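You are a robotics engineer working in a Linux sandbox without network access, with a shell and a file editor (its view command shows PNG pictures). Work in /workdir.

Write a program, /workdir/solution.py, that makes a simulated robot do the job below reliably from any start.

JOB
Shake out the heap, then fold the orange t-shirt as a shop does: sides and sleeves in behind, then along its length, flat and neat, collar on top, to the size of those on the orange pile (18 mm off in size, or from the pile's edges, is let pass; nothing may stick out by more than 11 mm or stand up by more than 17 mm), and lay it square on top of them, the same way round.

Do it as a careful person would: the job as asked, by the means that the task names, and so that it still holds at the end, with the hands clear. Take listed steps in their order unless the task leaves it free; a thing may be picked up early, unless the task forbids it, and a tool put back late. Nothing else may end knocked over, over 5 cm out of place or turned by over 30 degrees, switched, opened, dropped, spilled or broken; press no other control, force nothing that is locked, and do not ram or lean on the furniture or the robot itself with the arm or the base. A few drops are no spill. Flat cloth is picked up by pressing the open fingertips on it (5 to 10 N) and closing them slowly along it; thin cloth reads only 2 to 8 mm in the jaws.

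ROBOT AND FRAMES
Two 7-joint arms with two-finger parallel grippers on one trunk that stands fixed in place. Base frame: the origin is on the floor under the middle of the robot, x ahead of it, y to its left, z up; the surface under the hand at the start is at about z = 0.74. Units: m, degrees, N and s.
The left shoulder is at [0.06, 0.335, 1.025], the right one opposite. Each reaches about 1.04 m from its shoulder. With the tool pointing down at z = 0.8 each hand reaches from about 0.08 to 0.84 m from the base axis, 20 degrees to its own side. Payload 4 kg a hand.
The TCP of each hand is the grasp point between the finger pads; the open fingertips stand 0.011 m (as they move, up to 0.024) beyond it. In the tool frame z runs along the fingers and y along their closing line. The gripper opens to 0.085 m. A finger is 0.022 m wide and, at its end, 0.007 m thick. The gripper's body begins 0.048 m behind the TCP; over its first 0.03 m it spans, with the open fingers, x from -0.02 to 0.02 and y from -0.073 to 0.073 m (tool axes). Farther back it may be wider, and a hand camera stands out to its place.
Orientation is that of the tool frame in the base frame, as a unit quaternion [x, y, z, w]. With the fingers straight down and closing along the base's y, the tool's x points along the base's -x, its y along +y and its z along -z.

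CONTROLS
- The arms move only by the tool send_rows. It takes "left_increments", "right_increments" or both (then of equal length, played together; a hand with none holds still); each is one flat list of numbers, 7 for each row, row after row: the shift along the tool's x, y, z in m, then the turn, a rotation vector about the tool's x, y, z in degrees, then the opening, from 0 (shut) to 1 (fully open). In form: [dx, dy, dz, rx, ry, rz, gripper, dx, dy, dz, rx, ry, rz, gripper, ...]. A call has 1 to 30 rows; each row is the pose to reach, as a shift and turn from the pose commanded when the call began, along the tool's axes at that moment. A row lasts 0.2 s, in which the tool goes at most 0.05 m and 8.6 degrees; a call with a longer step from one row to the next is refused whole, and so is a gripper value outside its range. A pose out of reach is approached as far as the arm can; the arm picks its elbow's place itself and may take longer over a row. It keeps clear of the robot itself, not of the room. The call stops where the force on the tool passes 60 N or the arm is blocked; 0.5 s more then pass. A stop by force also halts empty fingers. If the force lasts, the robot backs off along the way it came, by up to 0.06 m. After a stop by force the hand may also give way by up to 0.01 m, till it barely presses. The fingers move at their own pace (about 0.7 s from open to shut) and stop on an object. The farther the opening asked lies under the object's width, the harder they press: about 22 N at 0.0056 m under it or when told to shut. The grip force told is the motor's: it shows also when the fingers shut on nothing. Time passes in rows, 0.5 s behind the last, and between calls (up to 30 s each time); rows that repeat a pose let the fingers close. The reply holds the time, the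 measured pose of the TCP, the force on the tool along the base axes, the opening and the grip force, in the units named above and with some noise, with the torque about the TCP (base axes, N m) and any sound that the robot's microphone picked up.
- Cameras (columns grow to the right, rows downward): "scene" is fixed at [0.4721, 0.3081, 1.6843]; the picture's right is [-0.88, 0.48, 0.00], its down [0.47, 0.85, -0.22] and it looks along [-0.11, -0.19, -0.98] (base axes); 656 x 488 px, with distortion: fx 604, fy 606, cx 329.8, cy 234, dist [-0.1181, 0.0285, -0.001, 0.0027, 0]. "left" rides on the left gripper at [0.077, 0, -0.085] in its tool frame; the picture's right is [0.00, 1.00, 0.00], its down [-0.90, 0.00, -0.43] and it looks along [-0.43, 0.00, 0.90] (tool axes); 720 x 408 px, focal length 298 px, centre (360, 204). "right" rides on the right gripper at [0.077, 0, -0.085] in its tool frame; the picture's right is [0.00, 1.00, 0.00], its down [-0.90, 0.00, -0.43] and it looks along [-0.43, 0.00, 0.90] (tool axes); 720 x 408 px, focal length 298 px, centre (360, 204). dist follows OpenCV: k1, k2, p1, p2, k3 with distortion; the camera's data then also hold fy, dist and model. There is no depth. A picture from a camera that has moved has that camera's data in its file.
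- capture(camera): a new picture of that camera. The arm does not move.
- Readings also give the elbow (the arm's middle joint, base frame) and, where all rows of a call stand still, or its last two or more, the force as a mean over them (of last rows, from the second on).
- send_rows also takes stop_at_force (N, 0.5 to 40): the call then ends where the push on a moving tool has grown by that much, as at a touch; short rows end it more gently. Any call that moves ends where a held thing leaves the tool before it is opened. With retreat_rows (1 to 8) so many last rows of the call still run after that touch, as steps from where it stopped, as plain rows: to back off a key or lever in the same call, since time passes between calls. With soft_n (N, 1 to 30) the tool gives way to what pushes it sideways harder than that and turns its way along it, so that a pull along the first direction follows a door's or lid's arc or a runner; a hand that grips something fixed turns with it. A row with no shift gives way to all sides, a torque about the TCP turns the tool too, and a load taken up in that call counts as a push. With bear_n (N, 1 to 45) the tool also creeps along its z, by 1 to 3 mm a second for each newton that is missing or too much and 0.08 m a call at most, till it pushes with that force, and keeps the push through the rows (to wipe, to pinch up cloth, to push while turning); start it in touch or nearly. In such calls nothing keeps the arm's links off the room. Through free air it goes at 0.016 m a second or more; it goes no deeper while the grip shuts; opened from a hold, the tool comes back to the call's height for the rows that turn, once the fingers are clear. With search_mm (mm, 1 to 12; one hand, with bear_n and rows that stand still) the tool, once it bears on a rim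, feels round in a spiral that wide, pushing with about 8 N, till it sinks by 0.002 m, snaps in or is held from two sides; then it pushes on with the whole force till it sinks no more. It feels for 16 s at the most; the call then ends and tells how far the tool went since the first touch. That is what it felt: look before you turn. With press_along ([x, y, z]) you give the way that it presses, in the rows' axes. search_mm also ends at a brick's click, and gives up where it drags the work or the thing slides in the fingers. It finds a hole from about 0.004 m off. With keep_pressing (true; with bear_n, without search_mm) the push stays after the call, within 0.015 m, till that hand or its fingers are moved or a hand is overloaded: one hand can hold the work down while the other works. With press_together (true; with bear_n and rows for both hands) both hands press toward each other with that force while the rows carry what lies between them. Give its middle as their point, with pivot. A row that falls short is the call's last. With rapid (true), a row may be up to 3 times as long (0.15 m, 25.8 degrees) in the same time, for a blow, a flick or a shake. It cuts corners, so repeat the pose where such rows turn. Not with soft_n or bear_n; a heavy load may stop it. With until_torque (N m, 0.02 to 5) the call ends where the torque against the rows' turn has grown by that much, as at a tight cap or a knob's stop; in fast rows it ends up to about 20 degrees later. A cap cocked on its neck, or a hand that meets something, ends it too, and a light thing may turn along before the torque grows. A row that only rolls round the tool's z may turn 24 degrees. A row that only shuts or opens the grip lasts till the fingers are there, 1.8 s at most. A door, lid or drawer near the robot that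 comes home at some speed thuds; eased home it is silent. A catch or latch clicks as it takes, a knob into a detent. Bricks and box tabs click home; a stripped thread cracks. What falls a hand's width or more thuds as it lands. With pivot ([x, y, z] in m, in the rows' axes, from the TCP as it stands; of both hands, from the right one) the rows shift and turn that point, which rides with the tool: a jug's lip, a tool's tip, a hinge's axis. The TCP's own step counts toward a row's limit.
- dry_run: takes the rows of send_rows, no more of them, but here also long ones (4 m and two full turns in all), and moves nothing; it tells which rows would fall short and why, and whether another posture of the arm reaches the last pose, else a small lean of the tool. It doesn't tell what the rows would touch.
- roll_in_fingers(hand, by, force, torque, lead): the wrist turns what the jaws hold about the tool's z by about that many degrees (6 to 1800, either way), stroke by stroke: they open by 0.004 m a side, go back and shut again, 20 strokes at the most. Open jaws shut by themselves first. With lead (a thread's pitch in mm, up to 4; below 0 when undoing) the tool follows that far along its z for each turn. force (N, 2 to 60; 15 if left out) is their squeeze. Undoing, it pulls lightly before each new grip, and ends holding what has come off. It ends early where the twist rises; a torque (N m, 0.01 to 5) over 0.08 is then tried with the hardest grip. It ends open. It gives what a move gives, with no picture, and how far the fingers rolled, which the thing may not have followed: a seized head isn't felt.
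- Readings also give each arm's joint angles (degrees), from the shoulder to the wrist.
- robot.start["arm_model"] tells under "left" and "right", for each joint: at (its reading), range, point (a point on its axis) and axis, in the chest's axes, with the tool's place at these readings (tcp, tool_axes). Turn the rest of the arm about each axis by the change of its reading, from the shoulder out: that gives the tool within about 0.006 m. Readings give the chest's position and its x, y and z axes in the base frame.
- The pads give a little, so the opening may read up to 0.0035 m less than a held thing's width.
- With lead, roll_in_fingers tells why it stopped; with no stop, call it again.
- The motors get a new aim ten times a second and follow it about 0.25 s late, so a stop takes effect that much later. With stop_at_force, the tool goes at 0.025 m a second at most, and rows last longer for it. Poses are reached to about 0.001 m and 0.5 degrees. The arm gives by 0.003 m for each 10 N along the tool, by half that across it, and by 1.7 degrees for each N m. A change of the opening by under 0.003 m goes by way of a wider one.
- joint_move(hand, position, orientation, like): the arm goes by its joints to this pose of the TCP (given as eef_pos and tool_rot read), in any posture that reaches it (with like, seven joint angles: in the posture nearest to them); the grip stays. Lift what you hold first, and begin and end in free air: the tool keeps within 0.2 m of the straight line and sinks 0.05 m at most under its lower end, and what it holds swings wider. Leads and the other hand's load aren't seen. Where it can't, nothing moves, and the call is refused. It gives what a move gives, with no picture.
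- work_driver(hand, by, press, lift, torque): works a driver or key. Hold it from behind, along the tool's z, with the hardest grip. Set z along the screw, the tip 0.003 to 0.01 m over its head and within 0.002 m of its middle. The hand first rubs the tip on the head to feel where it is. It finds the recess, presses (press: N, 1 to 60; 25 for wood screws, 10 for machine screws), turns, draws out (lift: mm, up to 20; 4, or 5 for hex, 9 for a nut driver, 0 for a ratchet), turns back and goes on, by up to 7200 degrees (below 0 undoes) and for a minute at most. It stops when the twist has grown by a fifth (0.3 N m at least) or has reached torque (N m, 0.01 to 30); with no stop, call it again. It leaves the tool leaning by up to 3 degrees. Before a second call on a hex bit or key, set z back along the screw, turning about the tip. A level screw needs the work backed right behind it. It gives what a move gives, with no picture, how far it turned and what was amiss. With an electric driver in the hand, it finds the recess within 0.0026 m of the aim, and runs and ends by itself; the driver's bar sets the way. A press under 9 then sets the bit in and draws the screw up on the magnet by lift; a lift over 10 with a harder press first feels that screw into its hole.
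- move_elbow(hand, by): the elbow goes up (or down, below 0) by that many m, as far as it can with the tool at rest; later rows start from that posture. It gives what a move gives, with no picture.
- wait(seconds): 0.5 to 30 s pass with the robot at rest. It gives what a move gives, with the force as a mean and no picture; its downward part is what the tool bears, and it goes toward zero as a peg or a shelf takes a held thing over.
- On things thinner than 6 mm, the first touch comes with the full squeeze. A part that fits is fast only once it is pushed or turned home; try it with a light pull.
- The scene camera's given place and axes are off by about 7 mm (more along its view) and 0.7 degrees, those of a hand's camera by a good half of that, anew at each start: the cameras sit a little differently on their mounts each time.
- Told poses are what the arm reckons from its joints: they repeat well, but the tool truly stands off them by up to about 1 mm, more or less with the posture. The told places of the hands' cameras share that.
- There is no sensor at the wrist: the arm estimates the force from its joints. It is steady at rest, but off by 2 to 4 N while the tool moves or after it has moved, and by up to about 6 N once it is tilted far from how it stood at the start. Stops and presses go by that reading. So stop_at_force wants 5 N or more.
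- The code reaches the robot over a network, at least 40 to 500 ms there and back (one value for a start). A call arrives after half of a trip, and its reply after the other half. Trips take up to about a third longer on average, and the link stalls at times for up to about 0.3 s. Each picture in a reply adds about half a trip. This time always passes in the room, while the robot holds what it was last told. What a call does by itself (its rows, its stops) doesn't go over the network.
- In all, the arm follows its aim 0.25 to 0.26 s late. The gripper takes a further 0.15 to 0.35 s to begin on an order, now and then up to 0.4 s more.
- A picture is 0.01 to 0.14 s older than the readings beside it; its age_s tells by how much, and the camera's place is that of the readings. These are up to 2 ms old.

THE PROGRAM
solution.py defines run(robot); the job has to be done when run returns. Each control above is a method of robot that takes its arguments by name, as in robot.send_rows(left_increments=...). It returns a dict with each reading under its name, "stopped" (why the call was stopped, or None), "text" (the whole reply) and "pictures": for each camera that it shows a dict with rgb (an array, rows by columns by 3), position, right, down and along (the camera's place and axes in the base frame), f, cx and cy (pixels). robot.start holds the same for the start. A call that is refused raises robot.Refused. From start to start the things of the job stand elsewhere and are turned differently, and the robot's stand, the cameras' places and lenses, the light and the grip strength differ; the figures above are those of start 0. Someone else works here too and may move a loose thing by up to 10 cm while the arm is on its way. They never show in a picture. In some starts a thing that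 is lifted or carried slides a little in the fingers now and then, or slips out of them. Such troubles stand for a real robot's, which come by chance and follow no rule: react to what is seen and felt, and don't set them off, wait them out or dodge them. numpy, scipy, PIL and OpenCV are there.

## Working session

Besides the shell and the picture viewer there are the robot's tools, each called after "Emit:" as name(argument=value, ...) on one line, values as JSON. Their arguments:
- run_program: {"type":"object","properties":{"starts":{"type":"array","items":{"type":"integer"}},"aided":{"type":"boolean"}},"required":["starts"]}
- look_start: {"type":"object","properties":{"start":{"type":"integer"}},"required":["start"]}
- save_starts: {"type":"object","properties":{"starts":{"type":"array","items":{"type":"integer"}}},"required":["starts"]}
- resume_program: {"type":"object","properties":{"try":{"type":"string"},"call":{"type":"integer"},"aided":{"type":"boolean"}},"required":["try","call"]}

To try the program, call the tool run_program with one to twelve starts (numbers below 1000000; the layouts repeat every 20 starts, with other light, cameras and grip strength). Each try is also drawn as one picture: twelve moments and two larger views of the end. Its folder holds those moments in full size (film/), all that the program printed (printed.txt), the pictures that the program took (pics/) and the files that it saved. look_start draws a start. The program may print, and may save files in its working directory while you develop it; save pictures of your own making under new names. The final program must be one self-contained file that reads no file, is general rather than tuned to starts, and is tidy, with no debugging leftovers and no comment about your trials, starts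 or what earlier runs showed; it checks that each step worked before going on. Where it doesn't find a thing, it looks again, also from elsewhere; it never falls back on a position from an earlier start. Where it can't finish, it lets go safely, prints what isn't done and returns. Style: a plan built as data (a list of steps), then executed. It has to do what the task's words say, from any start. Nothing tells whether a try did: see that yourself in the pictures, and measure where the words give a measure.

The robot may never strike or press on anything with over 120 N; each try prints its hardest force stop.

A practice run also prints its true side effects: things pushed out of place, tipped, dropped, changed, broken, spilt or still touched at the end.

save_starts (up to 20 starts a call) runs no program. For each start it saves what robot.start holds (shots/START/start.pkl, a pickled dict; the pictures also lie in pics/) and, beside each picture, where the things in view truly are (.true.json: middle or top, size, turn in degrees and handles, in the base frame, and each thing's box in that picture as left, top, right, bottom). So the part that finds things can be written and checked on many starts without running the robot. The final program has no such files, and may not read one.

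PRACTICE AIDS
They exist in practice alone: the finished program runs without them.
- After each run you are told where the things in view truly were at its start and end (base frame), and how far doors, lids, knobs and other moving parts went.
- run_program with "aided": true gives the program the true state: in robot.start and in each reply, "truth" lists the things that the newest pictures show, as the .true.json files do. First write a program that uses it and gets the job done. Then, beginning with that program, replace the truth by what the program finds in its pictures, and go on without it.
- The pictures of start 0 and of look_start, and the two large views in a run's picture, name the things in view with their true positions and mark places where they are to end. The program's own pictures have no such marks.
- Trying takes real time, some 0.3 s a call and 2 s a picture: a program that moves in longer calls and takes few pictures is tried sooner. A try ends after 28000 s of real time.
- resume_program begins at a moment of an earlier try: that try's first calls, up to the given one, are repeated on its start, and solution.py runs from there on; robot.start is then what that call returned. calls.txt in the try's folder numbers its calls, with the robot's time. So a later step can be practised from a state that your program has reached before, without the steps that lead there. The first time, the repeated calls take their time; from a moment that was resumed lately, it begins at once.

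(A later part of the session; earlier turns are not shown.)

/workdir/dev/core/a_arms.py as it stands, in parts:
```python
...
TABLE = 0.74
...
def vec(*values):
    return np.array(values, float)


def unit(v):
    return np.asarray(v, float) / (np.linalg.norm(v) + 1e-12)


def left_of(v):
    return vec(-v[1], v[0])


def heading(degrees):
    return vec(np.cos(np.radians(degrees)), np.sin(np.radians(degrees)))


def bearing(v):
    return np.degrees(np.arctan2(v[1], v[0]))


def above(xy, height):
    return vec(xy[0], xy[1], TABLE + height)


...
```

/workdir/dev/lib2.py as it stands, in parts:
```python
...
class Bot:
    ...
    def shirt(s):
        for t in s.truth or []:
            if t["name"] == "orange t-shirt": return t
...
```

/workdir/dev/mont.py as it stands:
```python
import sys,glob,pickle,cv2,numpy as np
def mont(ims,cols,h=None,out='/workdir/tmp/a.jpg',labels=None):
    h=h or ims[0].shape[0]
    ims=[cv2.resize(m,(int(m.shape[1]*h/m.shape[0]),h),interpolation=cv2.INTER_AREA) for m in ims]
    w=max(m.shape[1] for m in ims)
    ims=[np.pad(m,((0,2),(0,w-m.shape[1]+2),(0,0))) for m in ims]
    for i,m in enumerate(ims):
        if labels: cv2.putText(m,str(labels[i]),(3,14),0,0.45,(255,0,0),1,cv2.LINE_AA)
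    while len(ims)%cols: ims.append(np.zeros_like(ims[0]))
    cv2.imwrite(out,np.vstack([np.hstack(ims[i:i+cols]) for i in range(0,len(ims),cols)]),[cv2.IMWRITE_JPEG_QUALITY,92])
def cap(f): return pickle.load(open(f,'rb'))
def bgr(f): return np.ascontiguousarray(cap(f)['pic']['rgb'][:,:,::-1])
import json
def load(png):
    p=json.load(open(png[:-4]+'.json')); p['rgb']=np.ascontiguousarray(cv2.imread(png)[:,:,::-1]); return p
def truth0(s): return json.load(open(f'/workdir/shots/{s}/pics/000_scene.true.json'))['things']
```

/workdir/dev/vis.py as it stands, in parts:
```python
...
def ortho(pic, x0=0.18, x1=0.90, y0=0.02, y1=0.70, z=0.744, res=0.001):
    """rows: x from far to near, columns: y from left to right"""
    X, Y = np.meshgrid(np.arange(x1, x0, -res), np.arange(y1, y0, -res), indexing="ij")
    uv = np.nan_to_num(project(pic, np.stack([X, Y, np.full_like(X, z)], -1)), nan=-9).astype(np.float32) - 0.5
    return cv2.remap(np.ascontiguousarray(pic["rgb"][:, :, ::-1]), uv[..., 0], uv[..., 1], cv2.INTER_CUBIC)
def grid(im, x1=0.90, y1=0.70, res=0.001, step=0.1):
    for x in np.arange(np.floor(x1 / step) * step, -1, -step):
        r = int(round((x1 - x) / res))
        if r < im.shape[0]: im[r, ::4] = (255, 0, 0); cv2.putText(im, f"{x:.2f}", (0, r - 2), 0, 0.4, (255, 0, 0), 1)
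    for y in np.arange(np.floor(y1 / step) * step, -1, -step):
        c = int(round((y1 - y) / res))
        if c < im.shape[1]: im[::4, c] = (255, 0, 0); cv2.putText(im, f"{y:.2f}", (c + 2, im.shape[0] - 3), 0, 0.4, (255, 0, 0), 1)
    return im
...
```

View /workdir/tmp/a.jpg

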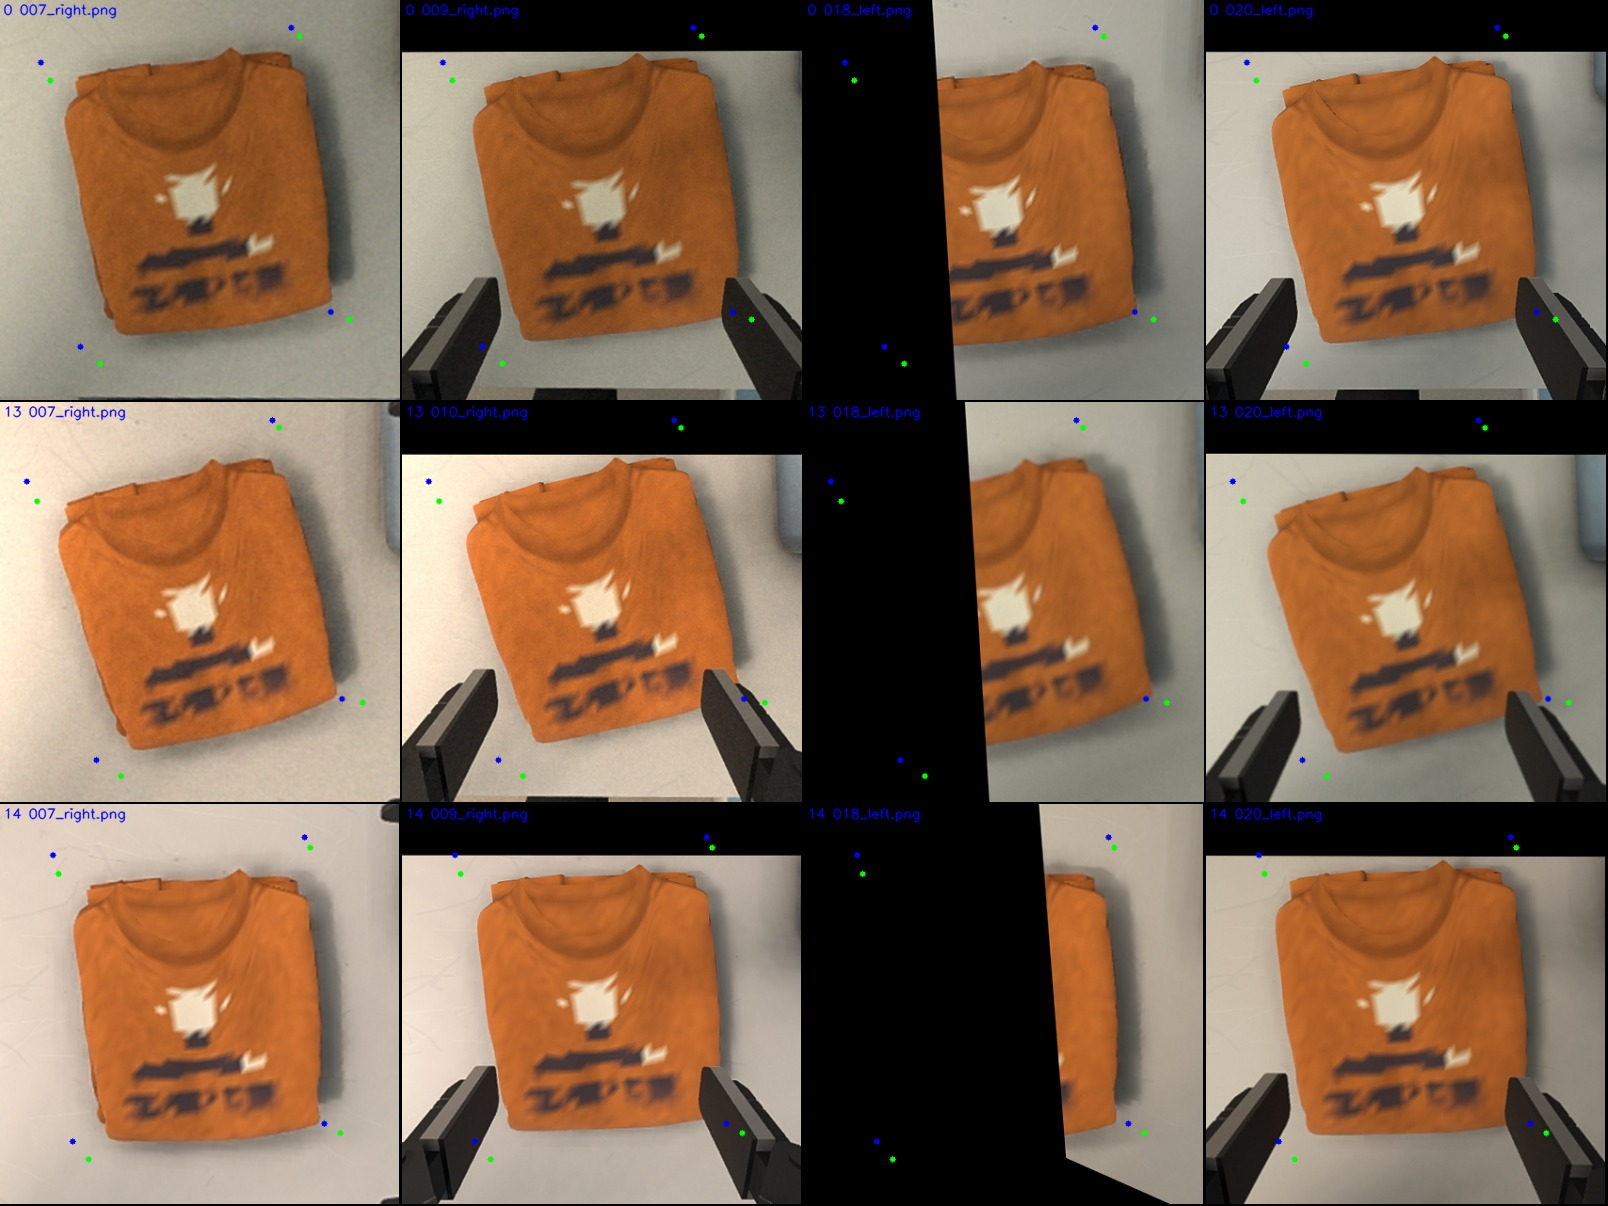

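```bash
cd /workdir/dev; for f in e6 e7 e8 e9 e10 e11 e13; do echo "#### $f"; cat $f.py; done; ls ../runs | tr '\n' ' '
```

```text
#### e6
def lay(b, w, yc, hang, x_end, way=-1, drag=0.06):
    def both(x, h): return {"left": dict(p=A(x, yc + w / 2, TABLE + h)), "right": dict(p=A(x, yc - w / 2, TABLE + h))}
    b.go({h: dict(p=b.p[h] + 0.12 * Z) for h in HANDS}, both(0.60, hang + 0.08)); b.log("up"); b.snap("scene"); b.tell()
    b.shake(HANDS, A(0, 0, -0.06), 2)
    x0 = x_end - way * (hang + drag)
    b.go(both(x0, hang + 0.03), {"n": 2}, both(x0 + way * 0.04, hang - 0.01), both(x_end - way * 0.09, 0.06), both(x_end, 0.012)); b.log("laid")
    b.let_go(HANDS)

def main(b):
    t = b.shirt(); b.tell(); c = A(*t["centre"]); xe = 0.22 + round((c[0] - 0.44) / 0.05) * 0.05; dy = -0.05 if xe > 0.3 else 0
    b.go({"right": dict(p=A(0.42, -0.07, 0.95), yaw=-90)})
    b.pinch({"left": (t["own_corners"][2][:2], -90)}, rows=1)
    b.go({"left": dict(p=b.p["left"] + 0.1 * Z)}, {"left": dict(p=A(0.62, 0.2, 1.30))}); b.log("up")
    b.shake(["left"], A(0, 0, -0.07), 2)
    b.go({"left": dict(p=A(0.56, 0.14, 1.24))}, {"left": dict(p=A(0.50, 0.62 + dy, 0.79))}); b.log("laid")
    b.snap("right"); b.tell(); t = b.shirt()
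    b.pinch({"right": (t["own_corners"][3][:2], -90)}, rows=1)
    lay(b, 0.47, 0.36 + dy, 0.35, xe + 0.07)
    b.survey("a"); t = b.shirt()
    c = np.array(t["own_corners"])[:, :2]; hem = c[:2][np.argsort(c[:2, 1])]; d = unit(hem[1] - hem[0]); n = A(-d[1], d[0])
    b.pinch({"right": (hem[0] + 0.015 * d + 0.012 * n, -110), "left": (hem[1] - 0.015 * d + 0.012 * n, -90)}, rows=1)
    lay(b, 0.305, 0.35 + dy, 0.49, xe + 0.02, drag=0.04)
    b.survey("b"); t = b.shirt()
    c = np.array(t["own_corners"])[:, :2]; hem = c[:2][np.argsort(c[:2, 1])]; d = unit(hem[1] - hem[0]); n = A(-d[1], d[0])
    k = A(*t["neck"][:2]) + 0.03 * n
    b.pinch({"right": (k - 0.125 * d, -125), "left": (k + 0.125 * d, -90)}, rows=1)
    lay(b, 0.25, 0.35 + dy, 0.47, xe + 0.05, drag=0.04)
    b.survey("c")
#### e7
def main(b):
    o = A(0.273, 0.343); u = unit(A(0.755, 0.378) - o); v = A(-u[1], u[0])
    def W(a, c): return o + a * u + c * v
    def UV(p): return (A(*p) - o) @ u, (A(*p) - o) @ v
    b.go({"right": dict(p=A(0.42, -0.07, 0.95))})
    for side, sleeve, hem in ((1, (0.615, 0.603), (0.285, 0.517)), (-1, (0.635, 0.131), (0.303, 0.177))):
        for q, gap in ((sleeve, 0.036), (hem, 0.03)):
            a, c = UV(q); c = abs(c) - gap
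            b.nip({"left": (W(a, side * c), side * v, -180)})
            b.arc({"left": P(W(a, side * (0.222 - c)), 0.016)}, 0.75 * (c - 0.11) + 0.005)
            b.log("over")
            b.go({"left": dict(g=0.3)}, {"left": dict(p=b.p["left"] + A(*(-side * v * 0.012), 0.01), keep=True)}, {"left": dict(p=b.p["left"] + A(*(-side * v * 0.02), 0.07), keep=True)})
            if q is sleeve and side == 1: b.snap("scene")
        b.survey("s", xy=(0.52, 0.37))
#### e8
def main(b):
    o = A(0.273, 0.343); u = unit(A(0.755, 0.378) - o); v = A(-u[1], u[0])
    def W(a, c): return o + a * u + c * v
    def UV(p): return (A(*p) - o) @ u, (A(*p) - o) @ v
    for side, sleeve, hem in ((1, (0.615, 0.603), (0.29, 0.517)), (-1, (0.635, 0.131), (0.308, 0.177))):
        for q, gap in ((hem, 0.03), (sleeve, 0.036)):
            a, c = UV(q); c = abs(c) - gap
            b.nip({"left": (W(a, side * c), side * v, -180)})
            b.arc({"left": P(W(a, side * (0.212 - c)), 0.016)}, 0.75 * (c - 0.11) + 0.005, tilt=35)
            b.go({"left": dict(g=0.3)}, {"left": dict(p=b.p["left"] + A(*(-side * v * 0.025), 0.006), keep=True)}, {"left": dict(p=b.p["left"] + A(*(-side * v * 0.04), 0.07), keep=True)})
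            if q is hem: b.snap("left")
    b.survey("s", xy=(0.52, 0.37))
    b.nip({"left": (W(0.03, 0.08), -u, -90), "right": (W(0.035, -0.08), -u, -90)})
    b.arc({"left": P(W(0.455, 0.08), 0.025), "right": P(W(0.455, -0.08), 0.025)}, 0.17, n=14); b.log("over")
    b.go({h: dict(g=0.3) for h in HANDS}, {h: dict(p=b.p[h] + A(*(u * 0.025), 0.006), keep=True) for h in HANDS}, {h: dict(p=b.p[h] + A(*(u * 0.03), 0.08), keep=True) for h in HANDS})
    b.survey("l", xy=(0.62, 0.37))
#### e9
def pair(c, h, w, th=0.0, yaws=(-45, -135), **kw):
    d = A(-np.sin(np.radians(th)), np.cos(np.radians(th))) * w / 2
    return {"left": dict(p=P(A(*c) + d, h), yaw=yaws[0], **kw), "right": dict(p=P(A(*c) - d, h), yaw=yaws[1], **kw)}
def main(b):
    xe = 0.255
    hem = [A(0.674, 0.22), A(0.642, 0.562)]; d = unit(hem[1] - hem[0]); n = A(d[1], -d[0])
    oL, oR = unit(n + d), unit(n - d)
    b.nip({"left": (hem[1] - 0.026 * oL, oL, -90), "right": (hem[0] - 0.026 * oR, oR, -90)})
    w = np.linalg.norm(b.p["left"] - b.p["right"]); say("w", w)
    b.go({h: dict(p=b.p[h] + A(-0.04, 0, 0.12)) for h in HANDS}, pair((0.55, 0.33), 0.36, w, 0, (-70, -135)), pair((0.54, 0.30), 0.36, w, 45, (-60, -110)), pair((0.53, 0.30), 0.30, w, 95, (-75, -90)), pair((0.52, 0.21), 0.08, w, 100, (-75, -90)), pair((0.52, 0.17), 0.012, w, 100, (-75, -90)))
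    b.log("turned"); pl, pr = b.p["left"][:2].copy(), b.p["right"][:2].copy()
    b.let_go(HANDS)
    b.survey("t"); t = b.shirt()
    hem = np.array(t["own_corners"])[:2, :2] if not hasattr(b.r, "quiet") else np.array([pl, pr]); hem = hem[np.argsort(hem[:, 0])]
    d = unit(hem[1] - hem[0]); n = A(d[1], -d[0]); oL, oR = unit(n + d), unit(n - d)
    b.nip({"left": (hem[1] - 0.026 * oL, oL, -120), "right": (hem[0] - 0.026 * oR, oR, -180)})
    b.go({h: dict(p=b.p[h] + A(0, 0, 0.12)) for h in HANDS}, pair((0.55, 0.27), 0.3, w, -45, (-90, -170)), pair((0.55, 0.35), 0.56, w)); b.log("up")
    b.shake(HANDS, A(0, 0, -0.06), 2)
    x0 = xe - 0.02; x1 = xe + 0.02 + 0.475
    b.go(pair((0.40, 0.35), 0.53, w), pair((x0, 0.35), 0.52, w), {"n": 3}); b.log("survey"); b.snap("scene"); b.tell()
    b.go(pair((x0 + 0.04, 0.35), 0.48, w), pair((x0 + 0.25, 0.35), 0.27, w), pair((x1 - 0.09, 0.35), 0.06, w), pair((x1, 0.35), 0.012, w)); b.log("survey")
    b.let_go(HANDS)
    b.survey("b", xy=(0.56, 0.37))
#### e10
def main(b):
    xe = 0.255
    hem = [A(0.778, 0.172), A(0.779, 0.515)]; d = unit(hem[1] - hem[0]); n = A(d[1], -d[0])
    oL, oR = unit(n + d), unit(n - d)
    b.nip({"left": (hem[1] - 0.034 * oL, oL, -90), "right": (hem[0] - 0.034 * oR, oR, -90)})
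    b.snap("left", "nip"); b.snap("right", "nip")
    w = np.linalg.norm(b.p["left"] - b.p["right"]) + 0.005; say("w", w)
    b.go({h: dict(p=b.p[h] + A(-0.04, 0, 0.12)) for h in HANDS}, pair((0.55, 0.35), 0.56, w)); b.log("up")
    b.shake(HANDS, A(0, 0, -0.06), 2); b.snap("left", "hang"); b.snap("right", "hang")
    x0 = xe - 0.03; x1 = xe + 0.02 + 0.475
    b.go(pair((0.40, 0.35), 0.53, w), pair((x0, 0.35), 0.50, w), {"n": 5}); b.tell()
    b.go(pair((x0 + 0.04, 0.35), 0.44, w), pair((x0 + 0.25, 0.35), 0.23, w), pair((x1 - 0.10, 0.35), 0.04, w), pair((x1, 0.35), 0.007, w)); b.log("laid")
    b.snap("left", "laid"); b.snap("right", "laid")
    unnip(b, {"left": oL, "right": oR}); b.snap("left", "off"); b.snap("right", "off")
    b.survey("b", xy=(0.56, 0.37))
#### e11
o = A(0.305, 0.382); u = unit(A(0.75, 0.341) - o); v = A(-u[1], u[0])
def W(a, c): return o + a * u + c * v
def UV(p): return (A(*p) - o) @ u, (A(*p) - o) @ v
def main(b):
    for side, sleeve, hem in ((1, (0.45, 0.576), (0.745, 0.514)), (-1, (0.41, 0.147), (0.745, 0.168))):
        for q, gap in ((hem, 0.028), (sleeve, 0.03)):
            a, c = UV(q); c = abs(c) - gap
            b.nip({"left": (W(a, side * c), side * v, -180)})
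            b.arc({"left": P(W(a, side * (0.212 - c)), 0.016)}, 0.75 * (c - 0.11) + 0.005, tilt=30, n=6)
            if side == 1: b.snap("left", "over")
            b.go({"left": dict(g=0.3)}, {"left": dict(p=b.p["left"] + A(*(-side * v * 0.025), 0.006), keep=True)}, {"left": dict(p=b.p["left"] + A(*(-side * v * 0.04), 0.07))})
            if side == 1: b.snap("left", "off")
    b.survey("s", xy=(0.56, 0.37))
    oL, oR = unit(u + 0.7 * v), unit(u - 0.9 * v)
    b.nip({"left": (W(0.467, 0.1) - 0.036 * oL, oL, -90), "right": (W(0.467, -0.1) - 0.036 * oR, oR, -90)})
    a = {h: UV(b.p[h][:2]) for h in HANDS}
    b.arc({h: P(W(0.495 - a[h][0], a[h][1]), 0.028) for h in HANDS}, 0.17, n=12, tilt=0); b.log("over")
    b.snap("left", "lover")
    b.go({h: dict(g=0.3) for h in HANDS}, {h: dict(p=b.p[h] + A(*(-u * 0.025), 0.004), keep=True) for h in HANDS}, {h: dict(p=b.p[h] + A(*(-u * 0.03), 0.08), keep=True) for h in HANDS})
    b.survey("l", xy=(0.47, 0.37))
    b.go({"left": dict(p=A(0.43, 0.44, 0.90), R=Rot.from_euler("x", -25, degrees=True) * down(-90))}); b.snap("left", "side")
#### e13
def nip2(b, spots, gap, opening, force, tilt, anchor, rows):
    half = opening * 0.0425; R = {}; yaw = {}; out = {}; c = {}
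    for h, (xy, o, near) in spots.items():
        out[h] = A(*unit(o), 0); yaw[h] = (np.degrees(np.arctan2(o[1], o[0])) - 90 - near + 90) % 180 + near - 90
        c[h] = A(*xy) + (half - gap) * out[h][:2]; R[h] = leaned(h, P(c[h], 0), yaw[h], level=True)
        z = R[h].apply(Z); c[h] = c[h] + 0.008 * np.clip(z[:2] * 4, -1, 1)
        R[h] = Rot.from_rotvec(np.radians(tilt) * np.cross(Z, out[h])) * R[h]
    b.go({h: dict(p=P(c[h], 0.05), R=R[h], yaw=yaw[h], g=opening) for h in spots}, {h: dict(p=P(c[h], 0.012), keep=True) for h in spots})
    tr = {h: [(b.p[h], b.R[h], opening)] * 4 + [(b.p[h] - anchor * half * min(1, k / rows) * out[h], b.R[h], opening * max(0, 1 - k / rows)) for k in range(1, rows + 3)] for h in spots}
    b.play(tr, bear_n=force)
def main(b):
    b.snap("left", "x"); os.remove("cap_001_left_x.pkl"); b.n = 0
    for var in [(0.028, 0.45, 7, 0, 1, 4), (0.028, 0.45, 14, 0, 1, 4), (0.028, 0.45, 8, 8, 1, 4), (0.02, 0.45, 8, 8, 1, 1), (0.042, 0.45, 7, 0, 1, 4), (0.042, 0.45, 7, 0, 0, 1), (0.02, 0.4, 4, 14, 1, 4)]:
        hem = np.array(b.shirt()["own_corners"])[:2, :2]; hem = hem[np.argsort(hem[:, 1])]; d = unit(hem[1] - hem[0]); n = A(d[1], -d[0])
        nip2(b, {"left": (hem[1] - 0.008 * n + 0.002 * d, d, -180), "right": (hem[0] - 0.008 * n - 0.002 * d, -d, -180)}, *var); b.log(str(var))
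        p = dict(b.p)
        b.go({h: dict(p=p[h] + A(-0.02, 0, 0.09)) for h in HANDS}); b.snap("left", "up"); b.snap("right", "up"); b.log("up")
        b.go({h: dict(p=P(p[h], 0.007), level=True) for h in HANDS})
        unnip(b, {"left": d, "right": -d}); b.snap("scene", "x"); b.tell()
        if b.shirt() is None: break
    b.survey("c")
002_start0 003_start0 004_start0 004_start1 004_start2 004_start3 005_start0 005_start1 005_start2 006_start0 006_start1 006_start2 006_start3 007_start0 008_start0 008_start1 008_start13 008_start15 008_start18 008_start19 008_start5 008_start8 009_start0 009_start1 009_start13 009_start18 009_start19 009_start5 010_start0 011_start0 012_start0 013_start0 014_start0 015_start0 016_start0 016_start1 016_start13 016_start14 016_start18 016_start19 016_start5 
```

```bash
cd /workdir/dev; cat mock.py m1.py; cat > /tmp/v.py <<'E'
import sys; sys.path.insert(0,'/workdir/dev')
from mont import *; from vis import *
ims=[];lab=[]
for s in (0,1,14,5):
    fs=sorted(glob.glob(f'/workdir/runs/016_start{s}/pics/0*.png'))[3:]
    res=0.002
    ims.append(grid(ortho(load(fs[0]),0.1,1.1,-0.2,0.85,0.74,res),1.1,0.85,res)); lab.append(f'{s} '+fs[0].split('/')[-1])
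mont(ims,4,400,labels=lab)
E
python3 /tmp/v.py
```

```text
import pickle, numpy as np, sys
from scipy.spatial.transform import Rotation as Rot
S0=pickle.load(open('/workdir/shots/0/start.pkl','rb'))
def rodr(a,t):
    K=np.array([[0,-a[2],a[1]],[a[2],0,-a[0]],[-a[1],a[0],0]]); return np.eye(3)+np.sin(t)*K+(1-np.cos(t))*K@K
M={h:(np.array(S0['arm_model'][h]['point']),np.array([a/np.linalg.norm(a) for a in np.array(S0['arm_model'][h]['axis'])]),np.array(S0['arm_model'][h]['at']),np.array(S0['arm_model'][h]['tcp']),np.array(S0['arm_model'][h]['tool_axes']).T) for h in('left','right')}
C=np.array([0,0,1.025])
def fk(h,q):
    P,Ax,at,tcp,T=M[h]; R=np.eye(3); t=np.zeros(3); pts=[]; axes=[]
    for i in range(7):
        pts.append(R@P[i]+t+C); axes.append(R@Ax[i]); r=rodr(Ax[i],np.radians(q[i]-at[i])); t=R@(P[i]-r@P[i])+t; R=R@r
    return R@tcp+t+C, R@T, np.array(pts), np.array(axes)
def step(h,q,p,R):
    q=np.array(q,float)
    for _ in range(30):
        a,Q,pts,ax=fk(h,q); e=np.r_[p-a,Rot.from_matrix(R@Q.T).as_rotvec()*0.3]
        n=np.linalg.norm(e)
        if n<2e-4: break
        if n>0.02: e*=0.02/n
        J=np.r_[np.cross(ax,a-pts).T,ax.T*0.3]
        q+=np.degrees(J.T@np.linalg.solve(J@J.T+1e-4*np.eye(6),e))
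    return q,n
def segd(a,b,c,d):
    u=np.linspace(0,1,12)[:,None]; return np.linalg.norm((a+u*(b-a))[:,None]-(c+u*(d-c))[None],axis=2).min()
def caps(h,q):
    p,R,pts,_=fk(h,q); z=R[:,2]; x=R[:,0]
    return [('base',pts[0],pts[1],.05),('upper',pts[1],pts[3],.05),('fore',pts[3],pts[5],.045),('wrist',pts[5],p-.08*z,.045),('cam',p-.09*z+.08*x,p-.16*z+.06*x,.025),('fing',p-.08*z,p+.015*z,.02)]
class Refused(Exception): pass
class Mock:
    Refused=Refused
    def __init__(s,n=0,truth=None,q=None):
        s.start=pickle.load(open(f'/workdir/shots/{n}/start.pkl','rb')); s.q=q or {h:np.array(s.start[h+'_joint angles']) for h in('left','right')}
        s.g={h:1.0 for h in s.q}; s.t=0; s.n=0; s.truth=truth; s.start['truth']=truth; s.warn=[]; s.quiet=False; s.start.update(s.reply())
    def reply(s):
        d={'t':s.t,'stopped':None,'text':'','pictures':{}}
        for h in s.q:
            p,R,pts,_=fk(h,s.q[h]); d.update({h+'_eef_pos':list(p),h+'_tool_rot':list(Rot.from_matrix(R).as_quat()),h+'_force':[0,0,0],h+'_gripper_width':max(0.004,0.085*s.g[h]),h+'_joint angles':s.q[h].round(1).tolist(),h+'_elbow':pts[3].round(3).tolist()})
        return d
    def capture(s,camera): return {'pictures':{camera:s.start['pictures'].get(camera) if s.start['pictures'] else None},'truth':s.truth}
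    def joint_move(s,hand,position,orientation,like):
        s.q[hand],e=step(hand,like,np.array(position),Rot.from_quat(orientation).as_matrix()); return s.reply()
    def wait(s,seconds): return s.reply()
    def send_rows(s,left_increments=None,right_increments=None,rapid=False,**kw):
        s.n+=1; rows={h:np.reshape(r,(-1,7)) for h,r in(('left',left_increments),('right',right_increments)) if r is not None}
        base={h:fk(h,s.q[h])[:2] for h in rows}; n=len(next(iter(rows.values()))); assert n<=30; w={}
        for h,r in rows.items():
            r0=np.r_[np.zeros((1,7)),r]; k=3 if rapid else 1
            assert np.linalg.norm(np.diff(r0[:,:3],axis=0),axis=1).max()<=0.05*k,'step'
            RR=Rot.from_rotvec(r0[:,3:6],degrees=True); assert np.degrees((RR[:-1].inv()*RR[1:]).magnitude()).max()<=8.6*k,'turn'
        for i in range(n):
            for h,r in rows.items():
                p0,R0=base[h]; s.q[h],e=step(h,s.q[h],p0+R0@r[i,:3],R0@Rot.from_rotvec(r[i,3:6],degrees=True).as_matrix()); s.g[h]=r[i,6]; q=s.q[h]
                pts=fk(h,q)[2]
                for name,bad,v in(('err',e>2e-3,e),('j2',q[1]<4,q[1]),('j4',not 15<q[3]<142,q[3]),('j6',abs(q[5])>113,q[5]),('j7',abs(q[6])>168,q[6]),('j5',abs(q[4])>160,q[4]),('j3',abs(q[2])>70,q[2]),('wall',pts[3:,1].min()<-0.40,pts[3:,1].min())):
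                    if bad: w[h+' '+name]=(i,round(float(v),3))
                for nm,a,b,rad in caps(h,q)[2:5]:
                    if min(a[2],b[2])-rad<0.745: w[h+' table '+nm]=(i,round(min(a[2],b[2])-rad,3))
            cl,cr=caps('left',s.q['left']),caps('right',s.q['right'])
            d=min((segd(a[1],a[2],b[1],b[2])-a[3]-b[3],a[0],b[0]) for a in cl for b in cr)
            if d[0]<0.03 and d[0]<w.get('arms',(0,1))[1]: w['arms']=(i,round(d[0],3),d[1],d[2])
        s.t+=0.2*n+0.7
        if w:
            s.warn.append(w)
            if not s.quiet:
                import traceback; fr=[f for f in traceback.extract_stack() if f.filename=='sol' and f.name not in('call','send','move')][::-1]
                print('call',s.n,[f'{f.name}:{f.lineno}' for f in fr[:3]],w)
        return s.reply()
def load(path='/workdir/solution.py'):
    g={}; exec(compile(open(path).read(),'sol','exec'),g); return g
import sys,os,pickle,json,glob; sys.path.insert(0,'/workdir/dev'); os.chdir('/workdir/tmp')
from mock import *
for n in map(int,sys.argv[1:]):
    tr=[]
    for f in glob.glob(f'/workdir/shots/{n}/pics/*.true.json'):
        j=json.load(open(f)); tr+= j if isinstance(j,list) else j['things']
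    m=Mock(n,tr); g=load(); g['main'](g['Spy'](m)); print(n,'t',round(m.t))
```

View /workdir/tmp/a.jpg

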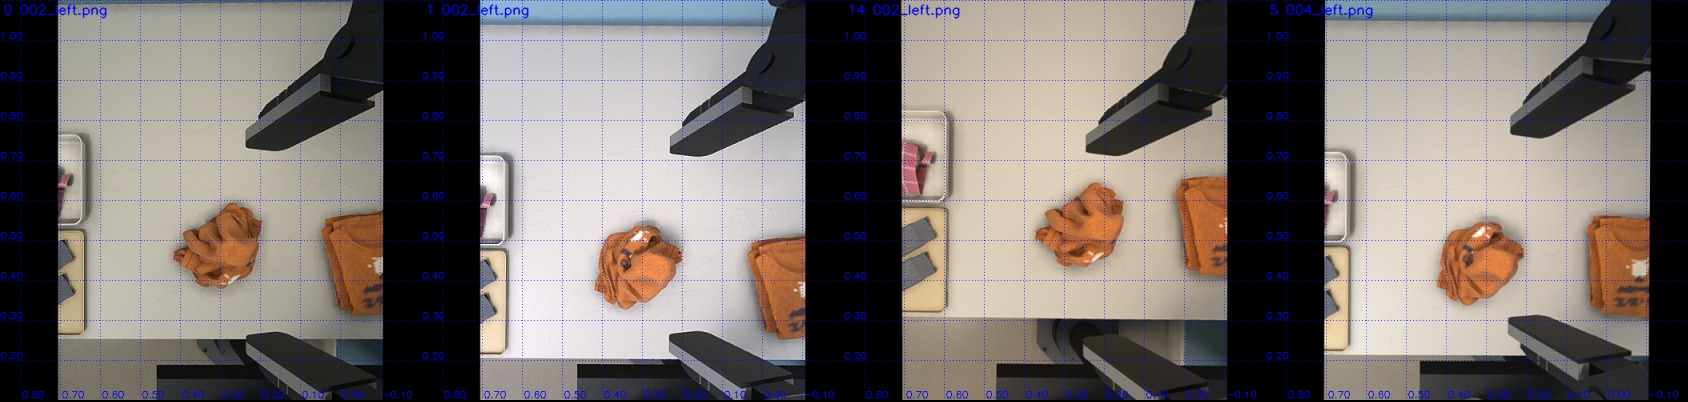

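```bash
cd /workdir/dev; cat > /tmp/v.py <<'E'
import sys; sys.path.insert(0,'/workdir/dev')
from mont import *; from vis import *
ims=[]
for s in range(20):
    TT=truth0(s); T=[t for t in TT if t['name'].startswith('folded')]; P=[]
    for t in T:
        a=np.radians(t['yaw']); u=np.array([np.cos(a),np.sin(a)]); v=np.array([-u[1],u[0]])
        P+=[np.array(t['centre'][:2])+i*u*t['size'][0]/2+j*v*t['size'][1]/2 for i,j in((1,1),(1,-1),(-1,-1),(-1,1))]
    P=np.array(P); h=[t for t in TT if t['name']=='orange t-shirt'][0]
    print(s,'pile',T[0]['centre'][:2],T[0]['yaw']+90,'ymax',P[P[:,1].argmax()].round(3),'heap',h['centre'][:2])
    p=load(f'/workdir/shots/{s}/pics/000_left.png')
    ims.append(grid(ortho(p,0.15,0.95,0.3,0.95,0.74,0.003),0.95,0.95,0.003))
mont(ims,10,None,labels=list(range(20)))
E
python3 /tmp/v.py
```

```text
0 pile [0.448, -0.059] 10.0 ymax [0.565 0.076] heap [0.486, 0.308]
1 pile [0.396, -0.075] 11.0 ymax [0.511 0.062] heap [0.444, 0.322]
2 pile [0.383, -0.07] 10.0 ymax [0.503 0.064] heap [0.444, 0.322]
3 pile [0.393, -0.039] -9.0 ymax [0.305 0.087] heap [0.444, 0.322]
4 pile [0.399, -0.079] -8.0 ymax [0.293 0.044] heap [0.444, 0.322]
5 pile [0.434, -0.054] 0.0 ymax [0.325 0.061] heap [0.444, 0.322]
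6 pile [0.366, -0.069] 3.0 ymax [0.482 0.045] heap [0.444, 0.322]
7 pile [0.433, -0.058] 5.0 ymax [0.563 0.062] heap [0.444, 0.322]
8 pile [0.435, -0.053] -6.0 ymax [0.34  0.069] heap [0.444, 0.322]
9 pile [0.399, -0.084] 6.0 ymax [0.527 0.038] heap [0.436, 0.308]
10 pile [0.421, -0.026] 20.0 ymax [0.515 0.124] heap [0.436, 0.308]
11 pile [0.429, -0.049] -2.0 ymax [0.326 0.07 ] heap [0.436, 0.308]
12 pile [0.414, -0.054] 27.0 ymax [0.488 0.103] heap [0.444, 0.322]
13 pile [0.463, -0.072] 17.0 ymax [0.565 0.075] heap [0.494, 0.322]
14 pile [0.543, -0.087] 6.0 ymax [0.669 0.038] heap [0.536, 0.258]
15 pile [0.394, -0.072] 11.0 ymax [0.511 0.064] heap [0.436, 0.308]
16 pile [0.437, -0.046] 13.0 ymax [0.548 0.094] heap [0.436, 0.308]
17 pile [0.418, -0.062] -6.0 ymax [0.323 0.06 ] heap [0.436, 0.308]
18 pile [0.402, -0.089] 9.0 ymax [0.523 0.043] heap [0.444, 0.322]
19 pile [0.436, -0.069] 10.0 ymax [0.555 0.065] heap [0.436, 0.308]
```

View /workdir/tmp/a.jpg

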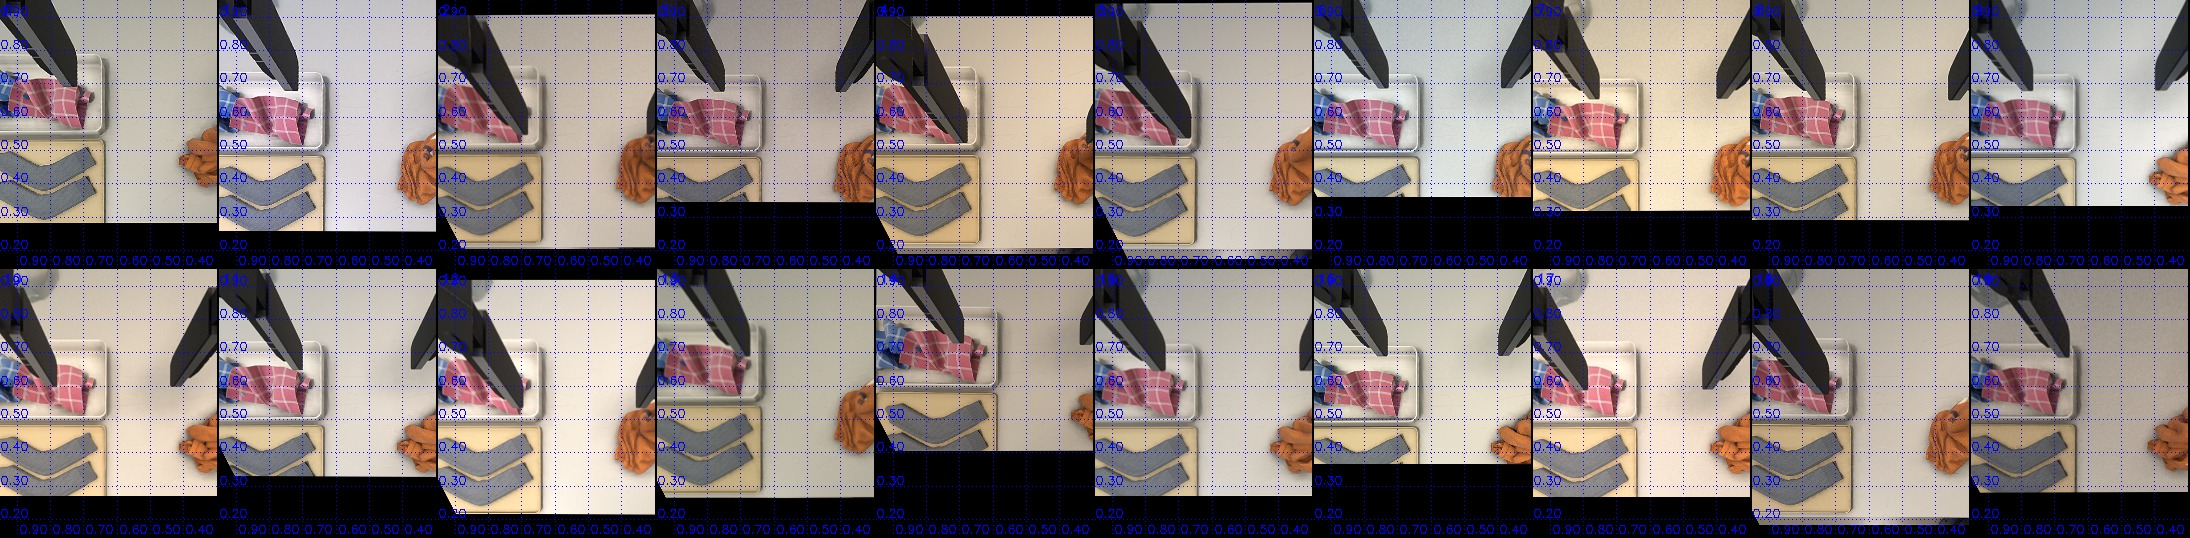

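```bash
cd /workdir/dev; python3 - <<'E'
import json,glob
for c in ('left','right'):
    print(c,[(round(j['f']),j.get('dist')) for j in (json.load(open(f'/workdir/shots/{s}/pics/000_{c}.json')) for s in range(20))])
E
cat > core/b_eye.py <<'E'


# ---------------------------------------------------------------- seeing

CELL = 0.002
GRID = np.stack(np.meshgrid(np.arange(0.08, 1.0, CELL), np.arange(-0.4, 0.78, CELL), indexing="ij"), -1)
OPEN_FINGER = np.array([(195, 240), (268, 240), (268, 305), (225, 408), (0, 408), (0, 320), (120, 305)])
SHEET_HEIGHT = 0.004


def project(picture, points, mount):
    """The pixels of points of the base frame. `mount` is how far the camera sits shifted and turned."""
    axes = np.array([picture["right"], picture["down"], picture["along"]])
    local = ((points - picture["position"]) @ axes.T - mount[:3]) @ Rotation.from_rotvec(mount[3:]).as_matrix()
    depth = np.maximum(local[..., 2], 1e-3)
    return picture["cx"] - 0.5 + picture["f"] * local[..., 0] / depth, picture["cy"] - 0.5 + picture["f"] * local[..., 1] / depth


def unblocked(picture):
    """The pixels of a hand camera's picture that the open fingers do not cover."""
    free = np.ones(picture["rgb"].shape[:2], np.uint8)
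    for finger in OPEN_FINGER, OPEN_FINGER * [-1, 1] + [free.shape[1], 0]:
        cv2.fillPoly(free, [finger.astype(np.int32)], 0)
    return free


def tones(picture):
    """For each pixel log red/green, log green/blue and log brightness, each against the bare table's."""
    light = np.log(cv2.GaussianBlur(picture["rgb"].astype(np.float32), (0, 0), 0.7) + 4)
    tone = np.dstack([light[..., 0] - light[..., 1], light[..., 1] - light[..., 2], light[..., 0]])
    plain = tone[(unblocked(picture) > 0) & (tone[..., 0] + tone[..., 1] < 0.6)]
    return tone - np.median(plain[plain[:, 2] >= np.median(plain[:, 2])], axis=0)


def cells(xy):
    return np.round((np.asarray(xy) - GRID[0, 0]) / CELL).astype(np.int32)[..., ::-1]


def widened(mask, by):
    return ndimage.distance_transform_edt(~mask) * CELL <= by if mask.any() else mask


@dataclass
class Frame:
    """A place on the table, with a direction along it; across is to its left."""
    origin: np.ndarray
    along: np.ndarray

    @property
    def across(self):
        return left_of(self.along)

    def world(self, along, across):
        return self.origin + along * self.along + across * self.across

    def local(self, xy):
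        return (xy - self.origin) @ np.array([self.along, self.across]).T


class TopView:
    """Hand camera pictures laid onto a level plane, as maps over GRID."""

    def __init__(self, height):
        self.points = np.dstack([GRID, np.full(GRID.shape[:2], TABLE + height)])
        self.tone = np.zeros(self.points.shape, np.float32)
        self.seen = np.zeros(GRID.shape[:2], bool)

    def add(self, picture, mount):
        column, row = (np.clip(v, -9, 9999).astype(np.float32) for v in project(picture, self.points, mount))
        new = (cv2.remap(unblocked(picture), column, row, cv2.INTER_NEAREST) > 0) & ~self.seen
        self.tone[new] = cv2.remap(tones(picture), column, row, cv2.INTER_LINEAR, borderMode=cv2.BORDER_REPLICATE)[new]
        self.seen |= new

    def patches(self, hidden=None):
        """The separate pieces of orange cloth, the largest first."""
        orange = (self.tone[..., 0] > 0.24) & (self.tone[..., 1] > 0.25) & (self.tone[..., 2] > -1.7)
        if hidden is not None:
            orange &= ~hidden
        orange = ndimage.binary_closing(ndimage.binary_opening(orange), iterations=2)
        labels, count = ndimage.label(ndimage.binary_fill_holes(orange))
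        sizes = np.bincount(labels.ravel(), minlength=count + 1)[1:] * CELL ** 2
        return [Patch(self, labels == k + 1) for k in np.argsort(-sizes) if sizes[k] > 0.003]

    def border(self, axis, start, end, strip):
        """The first straight edge that crosses `strip` of the other axis, going from `start` toward `end`."""
        ticks, others = (GRID[:, 0, 0], GRID[0, :, 1])[::1 - 2 * axis]
        tone, seen = (np.swapaxes(a, 0, axis)[:, (others > strip[0]) & (others < strip[1])] for a in (self.tone, self.seen))
        steps = np.abs(tone[4:] - tone[:-4]).sum(axis=2) * (seen[4:] & seen[:-4])
        strength, ticks = np.median(steps, axis=1), ticks[2:-2]
        found = ticks[(strength > 0.15) & ((ticks - start) * (ticks - end) < 0)]
        return found[np.argmin(abs(found - start))] + np.sign(end - start) * 2 * CELL if len(found) else end


class Patch:
    """One piece of cloth as seen from above."""

    def __init__(self, view, mask):
        self.view, self.mask = view, mask
        self.points = GRID[mask]
        self.area = len(self.points) * CELL ** 2
        contour = max(cv2.findContours(mask.astype(np.uint8), cv2.RETR_EXTERNAL, cv2.CHAIN_APPROX_NONE)[0], key=len)
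        self.outline = GRID[contour[:, 0, 1], contour[:, 0, 0]]
        self.out_of_sight = GRID[ndimage.binary_dilation(mask, iterations=3) & ~view.seen]
        tone = view.tone[mask]
        self.lettering = self.points[(tone[:, 0] < 0.3) & (tone[:, 1] < 0.1) & (tone[:, 2] < -0.7)]

    def tip(self, way):
        return self.outline[np.argmax(self.outline @ way)]

    def ends(self):
        """The two points that lie farthest apart, the right one first."""
        way = max((heading(degrees) for degrees in range(0, 180, 3)), key=lambda v: np.ptp(self.outline @ v))
        return self.tip(-way), self.tip(way)

    def outward(self, tip):
        return unit(tip - self.points[np.linalg.norm(self.points - tip, axis=1) < 0.05].mean(axis=0))

    def edge(self, frame, way, low, high):
        """The outermost points toward `way` (along, across in the frame), over a stretch of the other axis."""
        axis = int(abs(way[1]))
        local = frame.local(self.points)
        slices = (local[abs(local[:, 1 - axis] - at) < 1.5 * CELL] for at in np.arange(low, high, 2 * CELL))
        return np.array([part[np.argmax(part @ way)] for part in slices if len(part)]).reshape(-1, 2)

    def box(self, way):
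        """The frame at the middle of the smallest box round it, along the side nearest to `way`, and its size."""
        angle = cv2.minAreaRect(self.outline.astype(np.float32) * 1000)[2]
        frame = Frame(vec(0, 0), max((heading(angle + 90 * k) for k in range(4)), key=lambda v: v @ way))
        local = frame.local(self.outline)
        return Frame(frame.world(*(local.min(axis=0) + local.max(axis=0)) / 2), frame.along), np.ptp(local, axis=0) + CELL

    def hem(self, way):
        """The frame at the middle of a straight hem at the end toward `way`, along the shirt, and the hem's width."""
        corners = [self.tip(way + side * left_of(way)) for side in (1, -1)]
        frame = Frame(np.mean(corners, axis=0), left_of(unit(corners[0] - corners[1])) * -np.sign(1))
        frame = Frame(frame.origin, frame.along * -np.sign(frame.along @ way))
        width = np.linalg.norm(corners[0] - corners[1])
        if not 0.30 < width < 0.39:
            return None
        end = self.edge(frame, vec(-1, 0), -0.45 * width, 0.45 * width)
        sides = np.vstack([self.edge(frame, vec(0, side), 0.02, 0.17) for side in (1, -1)])
        if np.ptp(end[:, 0]) > 0.025 or np.abs(abs(sides[:, 1]) - width / 2).max() > 0.035:
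            return None
        return frame, width


def fit_mount(pictures, shirt):
    """How the camera sits on its mount: so that its pictures of the spread shirt agree best."""
    rim = GRID[widened(shirt.mask, 0.012) & widened(~shirt.mask, 0.012)]
    points = np.column_stack([rim, np.full(len(rim), TABLE + SHEET_HEIGHT)])
    maps, weights = [], []
    for picture in pictures:
        maps.append(cv2.GaussianBlur(np.clip(tones(picture)[..., :2].sum(axis=2), 0.25, 0.75), (0, 0), 2.0))
        clear = ndimage.binary_erosion(unblocked(picture), iterations=10).astype(float)
        weights.append(ndimage.map_coordinates(clear, project(picture, points, np.zeros(6))[::-1], order=0))
    weights, scatter = np.array(weights), vec(0.004, 0.004, 0.006, 0.007, 0.007, 0.007)

    def misfit(scaled):
        seen = np.array([ndimage.map_coordinates(image, project(picture, points, (scaled - 1) * scatter)[::-1], order=1, mode="nearest")
                         for picture, image in zip(pictures, maps)])
        mean = (seen * weights).sum(axis=0) / np.maximum(weights.sum(axis=0), 1)
        return np.concatenate([((seen - mean) * weights).ravel(), 0.08 * (scaled - 1)])

    return (least_squares(misfit, np.ones(6), loss="soft_l1", f_scale=0.05, diff_step=0.01).x - 1) * scatter
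E
python3 - <<'E'
s=open('/workdir/dev/core/b_eye.py').read()
s=s.replace('''        frame = Frame(np.mean(corners, axis=0), left_of(unit(corners[0] - corners[1])) * -np.sign(1))
        frame = Frame(frame.origin, frame.along * -np.sign(frame.along @ way))
''','''        frame = Frame(np.mean(corners, axis=0), left_of(unit(corners[0] - corners[1])))
''')
open('/workdir/dev/core/b_eye.py','w').write(s)
E
cat > pv.py <<'E'
import sys; sys.path.insert(0,'/workdir/dev')
from mont import *; from vis import *
exec(''.join(open(f).read() for f in sorted(glob.glob('/workdir/dev/core/[a-c]_*.py'))))
def pic_of(f): return load(f) if f.endswith('png') else cap(f)['pic']
def view_of(f,h=0.004,mount=np.zeros(6)):
    v=TopView(h); v.add(pic_of(f),mount); return v
class Draw:
    def __init__(s,f,b=(0.15,0.88,0.0,0.70),H=400,z=0.744):
        s.x1,s.y1=b[1],b[3]; s.res=(b[1]-b[0])/H; s.im=grid(ortho(pic_of(f),*b,z,s.res),s.x1,s.y1,s.res)
    def px(s,p): return (int(round((s.y1-p[1])/s.res)),int(round((s.x1-p[0])/s.res)))
    def dots(s,P,c=(0,255,0),r=0):
        for p in P: cv2.circle(s.im,s.px(p),r,c,-1)
    def line(s,a,b,c=(0,255,255)): cv2.line(s.im,s.px(a),s.px(b),c,1,cv2.LINE_AA)
E
cat > /tmp/v.py <<'E'
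exec(open('/workdir/dev/pv.py').read())
for s in (0,1,13,18,19,14,5):
    fs=sorted(glob.glob(f'/workdir/runs/016_start{s}/pics/0*.png'))[3:]
    v=view_of(fs[0],0); e=v.border(0,0.40,0.15,(0.28,0.58)); print(s,'edge',round(e,3),'tray',round(v.border(1,0.47,0.70,(e+.03,e+.25)),3),[round(p.area,3) for p in v.patches()],end=' | ')
    T=[t for t in truth0(s) if t['name'].startswith('folded')][0]
    for f in (fs[2],fs[7]):
        p=view_of(f,0.036).patches()[0]; fr,size=p.box(p.points.mean(0)-p.lettering.mean(0)); tf=Frame(vec(*T['centre'][:2]),heading(T['yaw']+90))
        print((tf.local(fr.origin)*1000).round(),round(bearing(fr.along)-T['yaw']-90,1),size.round(3),len(p.lettering),len(p.out_of_sight),end=' ')
    print()
ims=[];lab=[]
for f in sorted(glob.glob('/workdir/runs/009_start*/cap*_left_[ab].pkl')):
    v=view_of(f); p=v.patches(GRID[...,1]<0.08)[0]; d=Draw(f,H=330); d.dots(p.outline); d.dots(p.lettering,(255,255,0)); h=p.hem(vec(1,0))
    if h: d.line(h[0].world(0,-h[1]/2),h[0].world(0,h[1]/2)); d.line(h[0].origin,h[0].world(.4,0))
    ims.append(d.im); lab.append(f.split('/')[-2][9:]+f[-6:-4]+f' {len(p.lettering)} {len(p.out_of_sight)} {h and round(h[1],3)}')
mont(ims,5,None,labels=lab)
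E
python3 /tmp/v.py
```

```text
left [(298, None), (298, None), (298, None), (298, None), (298, None), (298, None), (298, None), (298, None), (298, None), (298, None), (298, None), (298, None), (298, None), (298, None), (298, None), (298, None), (298, None), (298, None), (298, None), (298, None)]
right [(298, None), (298, None), (298, None), (298, None), (298, None), (298, None), (298, None), (298, None), (298, None), (298, None), (298, None), (298, None), (298, None), (298, None), (298, None), (298, None), (298, None), (298, None), (298, None), (298, None)]
0 edge 0.254 tray 0.632 [0.03, 0.029] | [ 6. -2.] -0.2 [0.237 0.213] 392 0 [ 1. -0.] -0.4 [0.236 0.213] 430 0 
1 edge 0.204 tray 0.632 [0.03, 0.027] | [-0. -2.] -0.1 [0.233 0.21 ] 363 0 [ 3. -2.] -0.3 [0.235 0.21 ] 440 0 
13 edge 0.258 tray 0.624 [0.028, 0.028] | [-1.  2.] -1.6 [0.232 0.209] 368 0 [4. 7.] -1.1 [0.231 0.208] 345 0 
18 edge 0.218 tray 0.638 [0.031, 0.025] | [ 0. -0.] -1.0 [0.232 0.208] 343 0 [-9.  1.] -0.9 [0.236 0.212] 394 0 
19 edge 0.216 tray 0.628 [0.029, 0.026] | [-3.  5.] -1.5 [0.235 0.213] 335 0 [0. 1.] -1.1 [0.227 0.204] 320 0 
14 edge 0.306 tray 0.588 [0.028, 0.026] | [-4.  0.] -1.6 [0.231 0.208] 376 0 [ 0. -3.] -0.8 [0.236 0.211] 374 0 
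5 edge 0.214 tray 0.638 [0.032, 0.03] | [6. 3.] -0.0 [0.234 0.208] 355 0 [-10.  -3.] -0.0 [0.234 0.208] 388 0 
```

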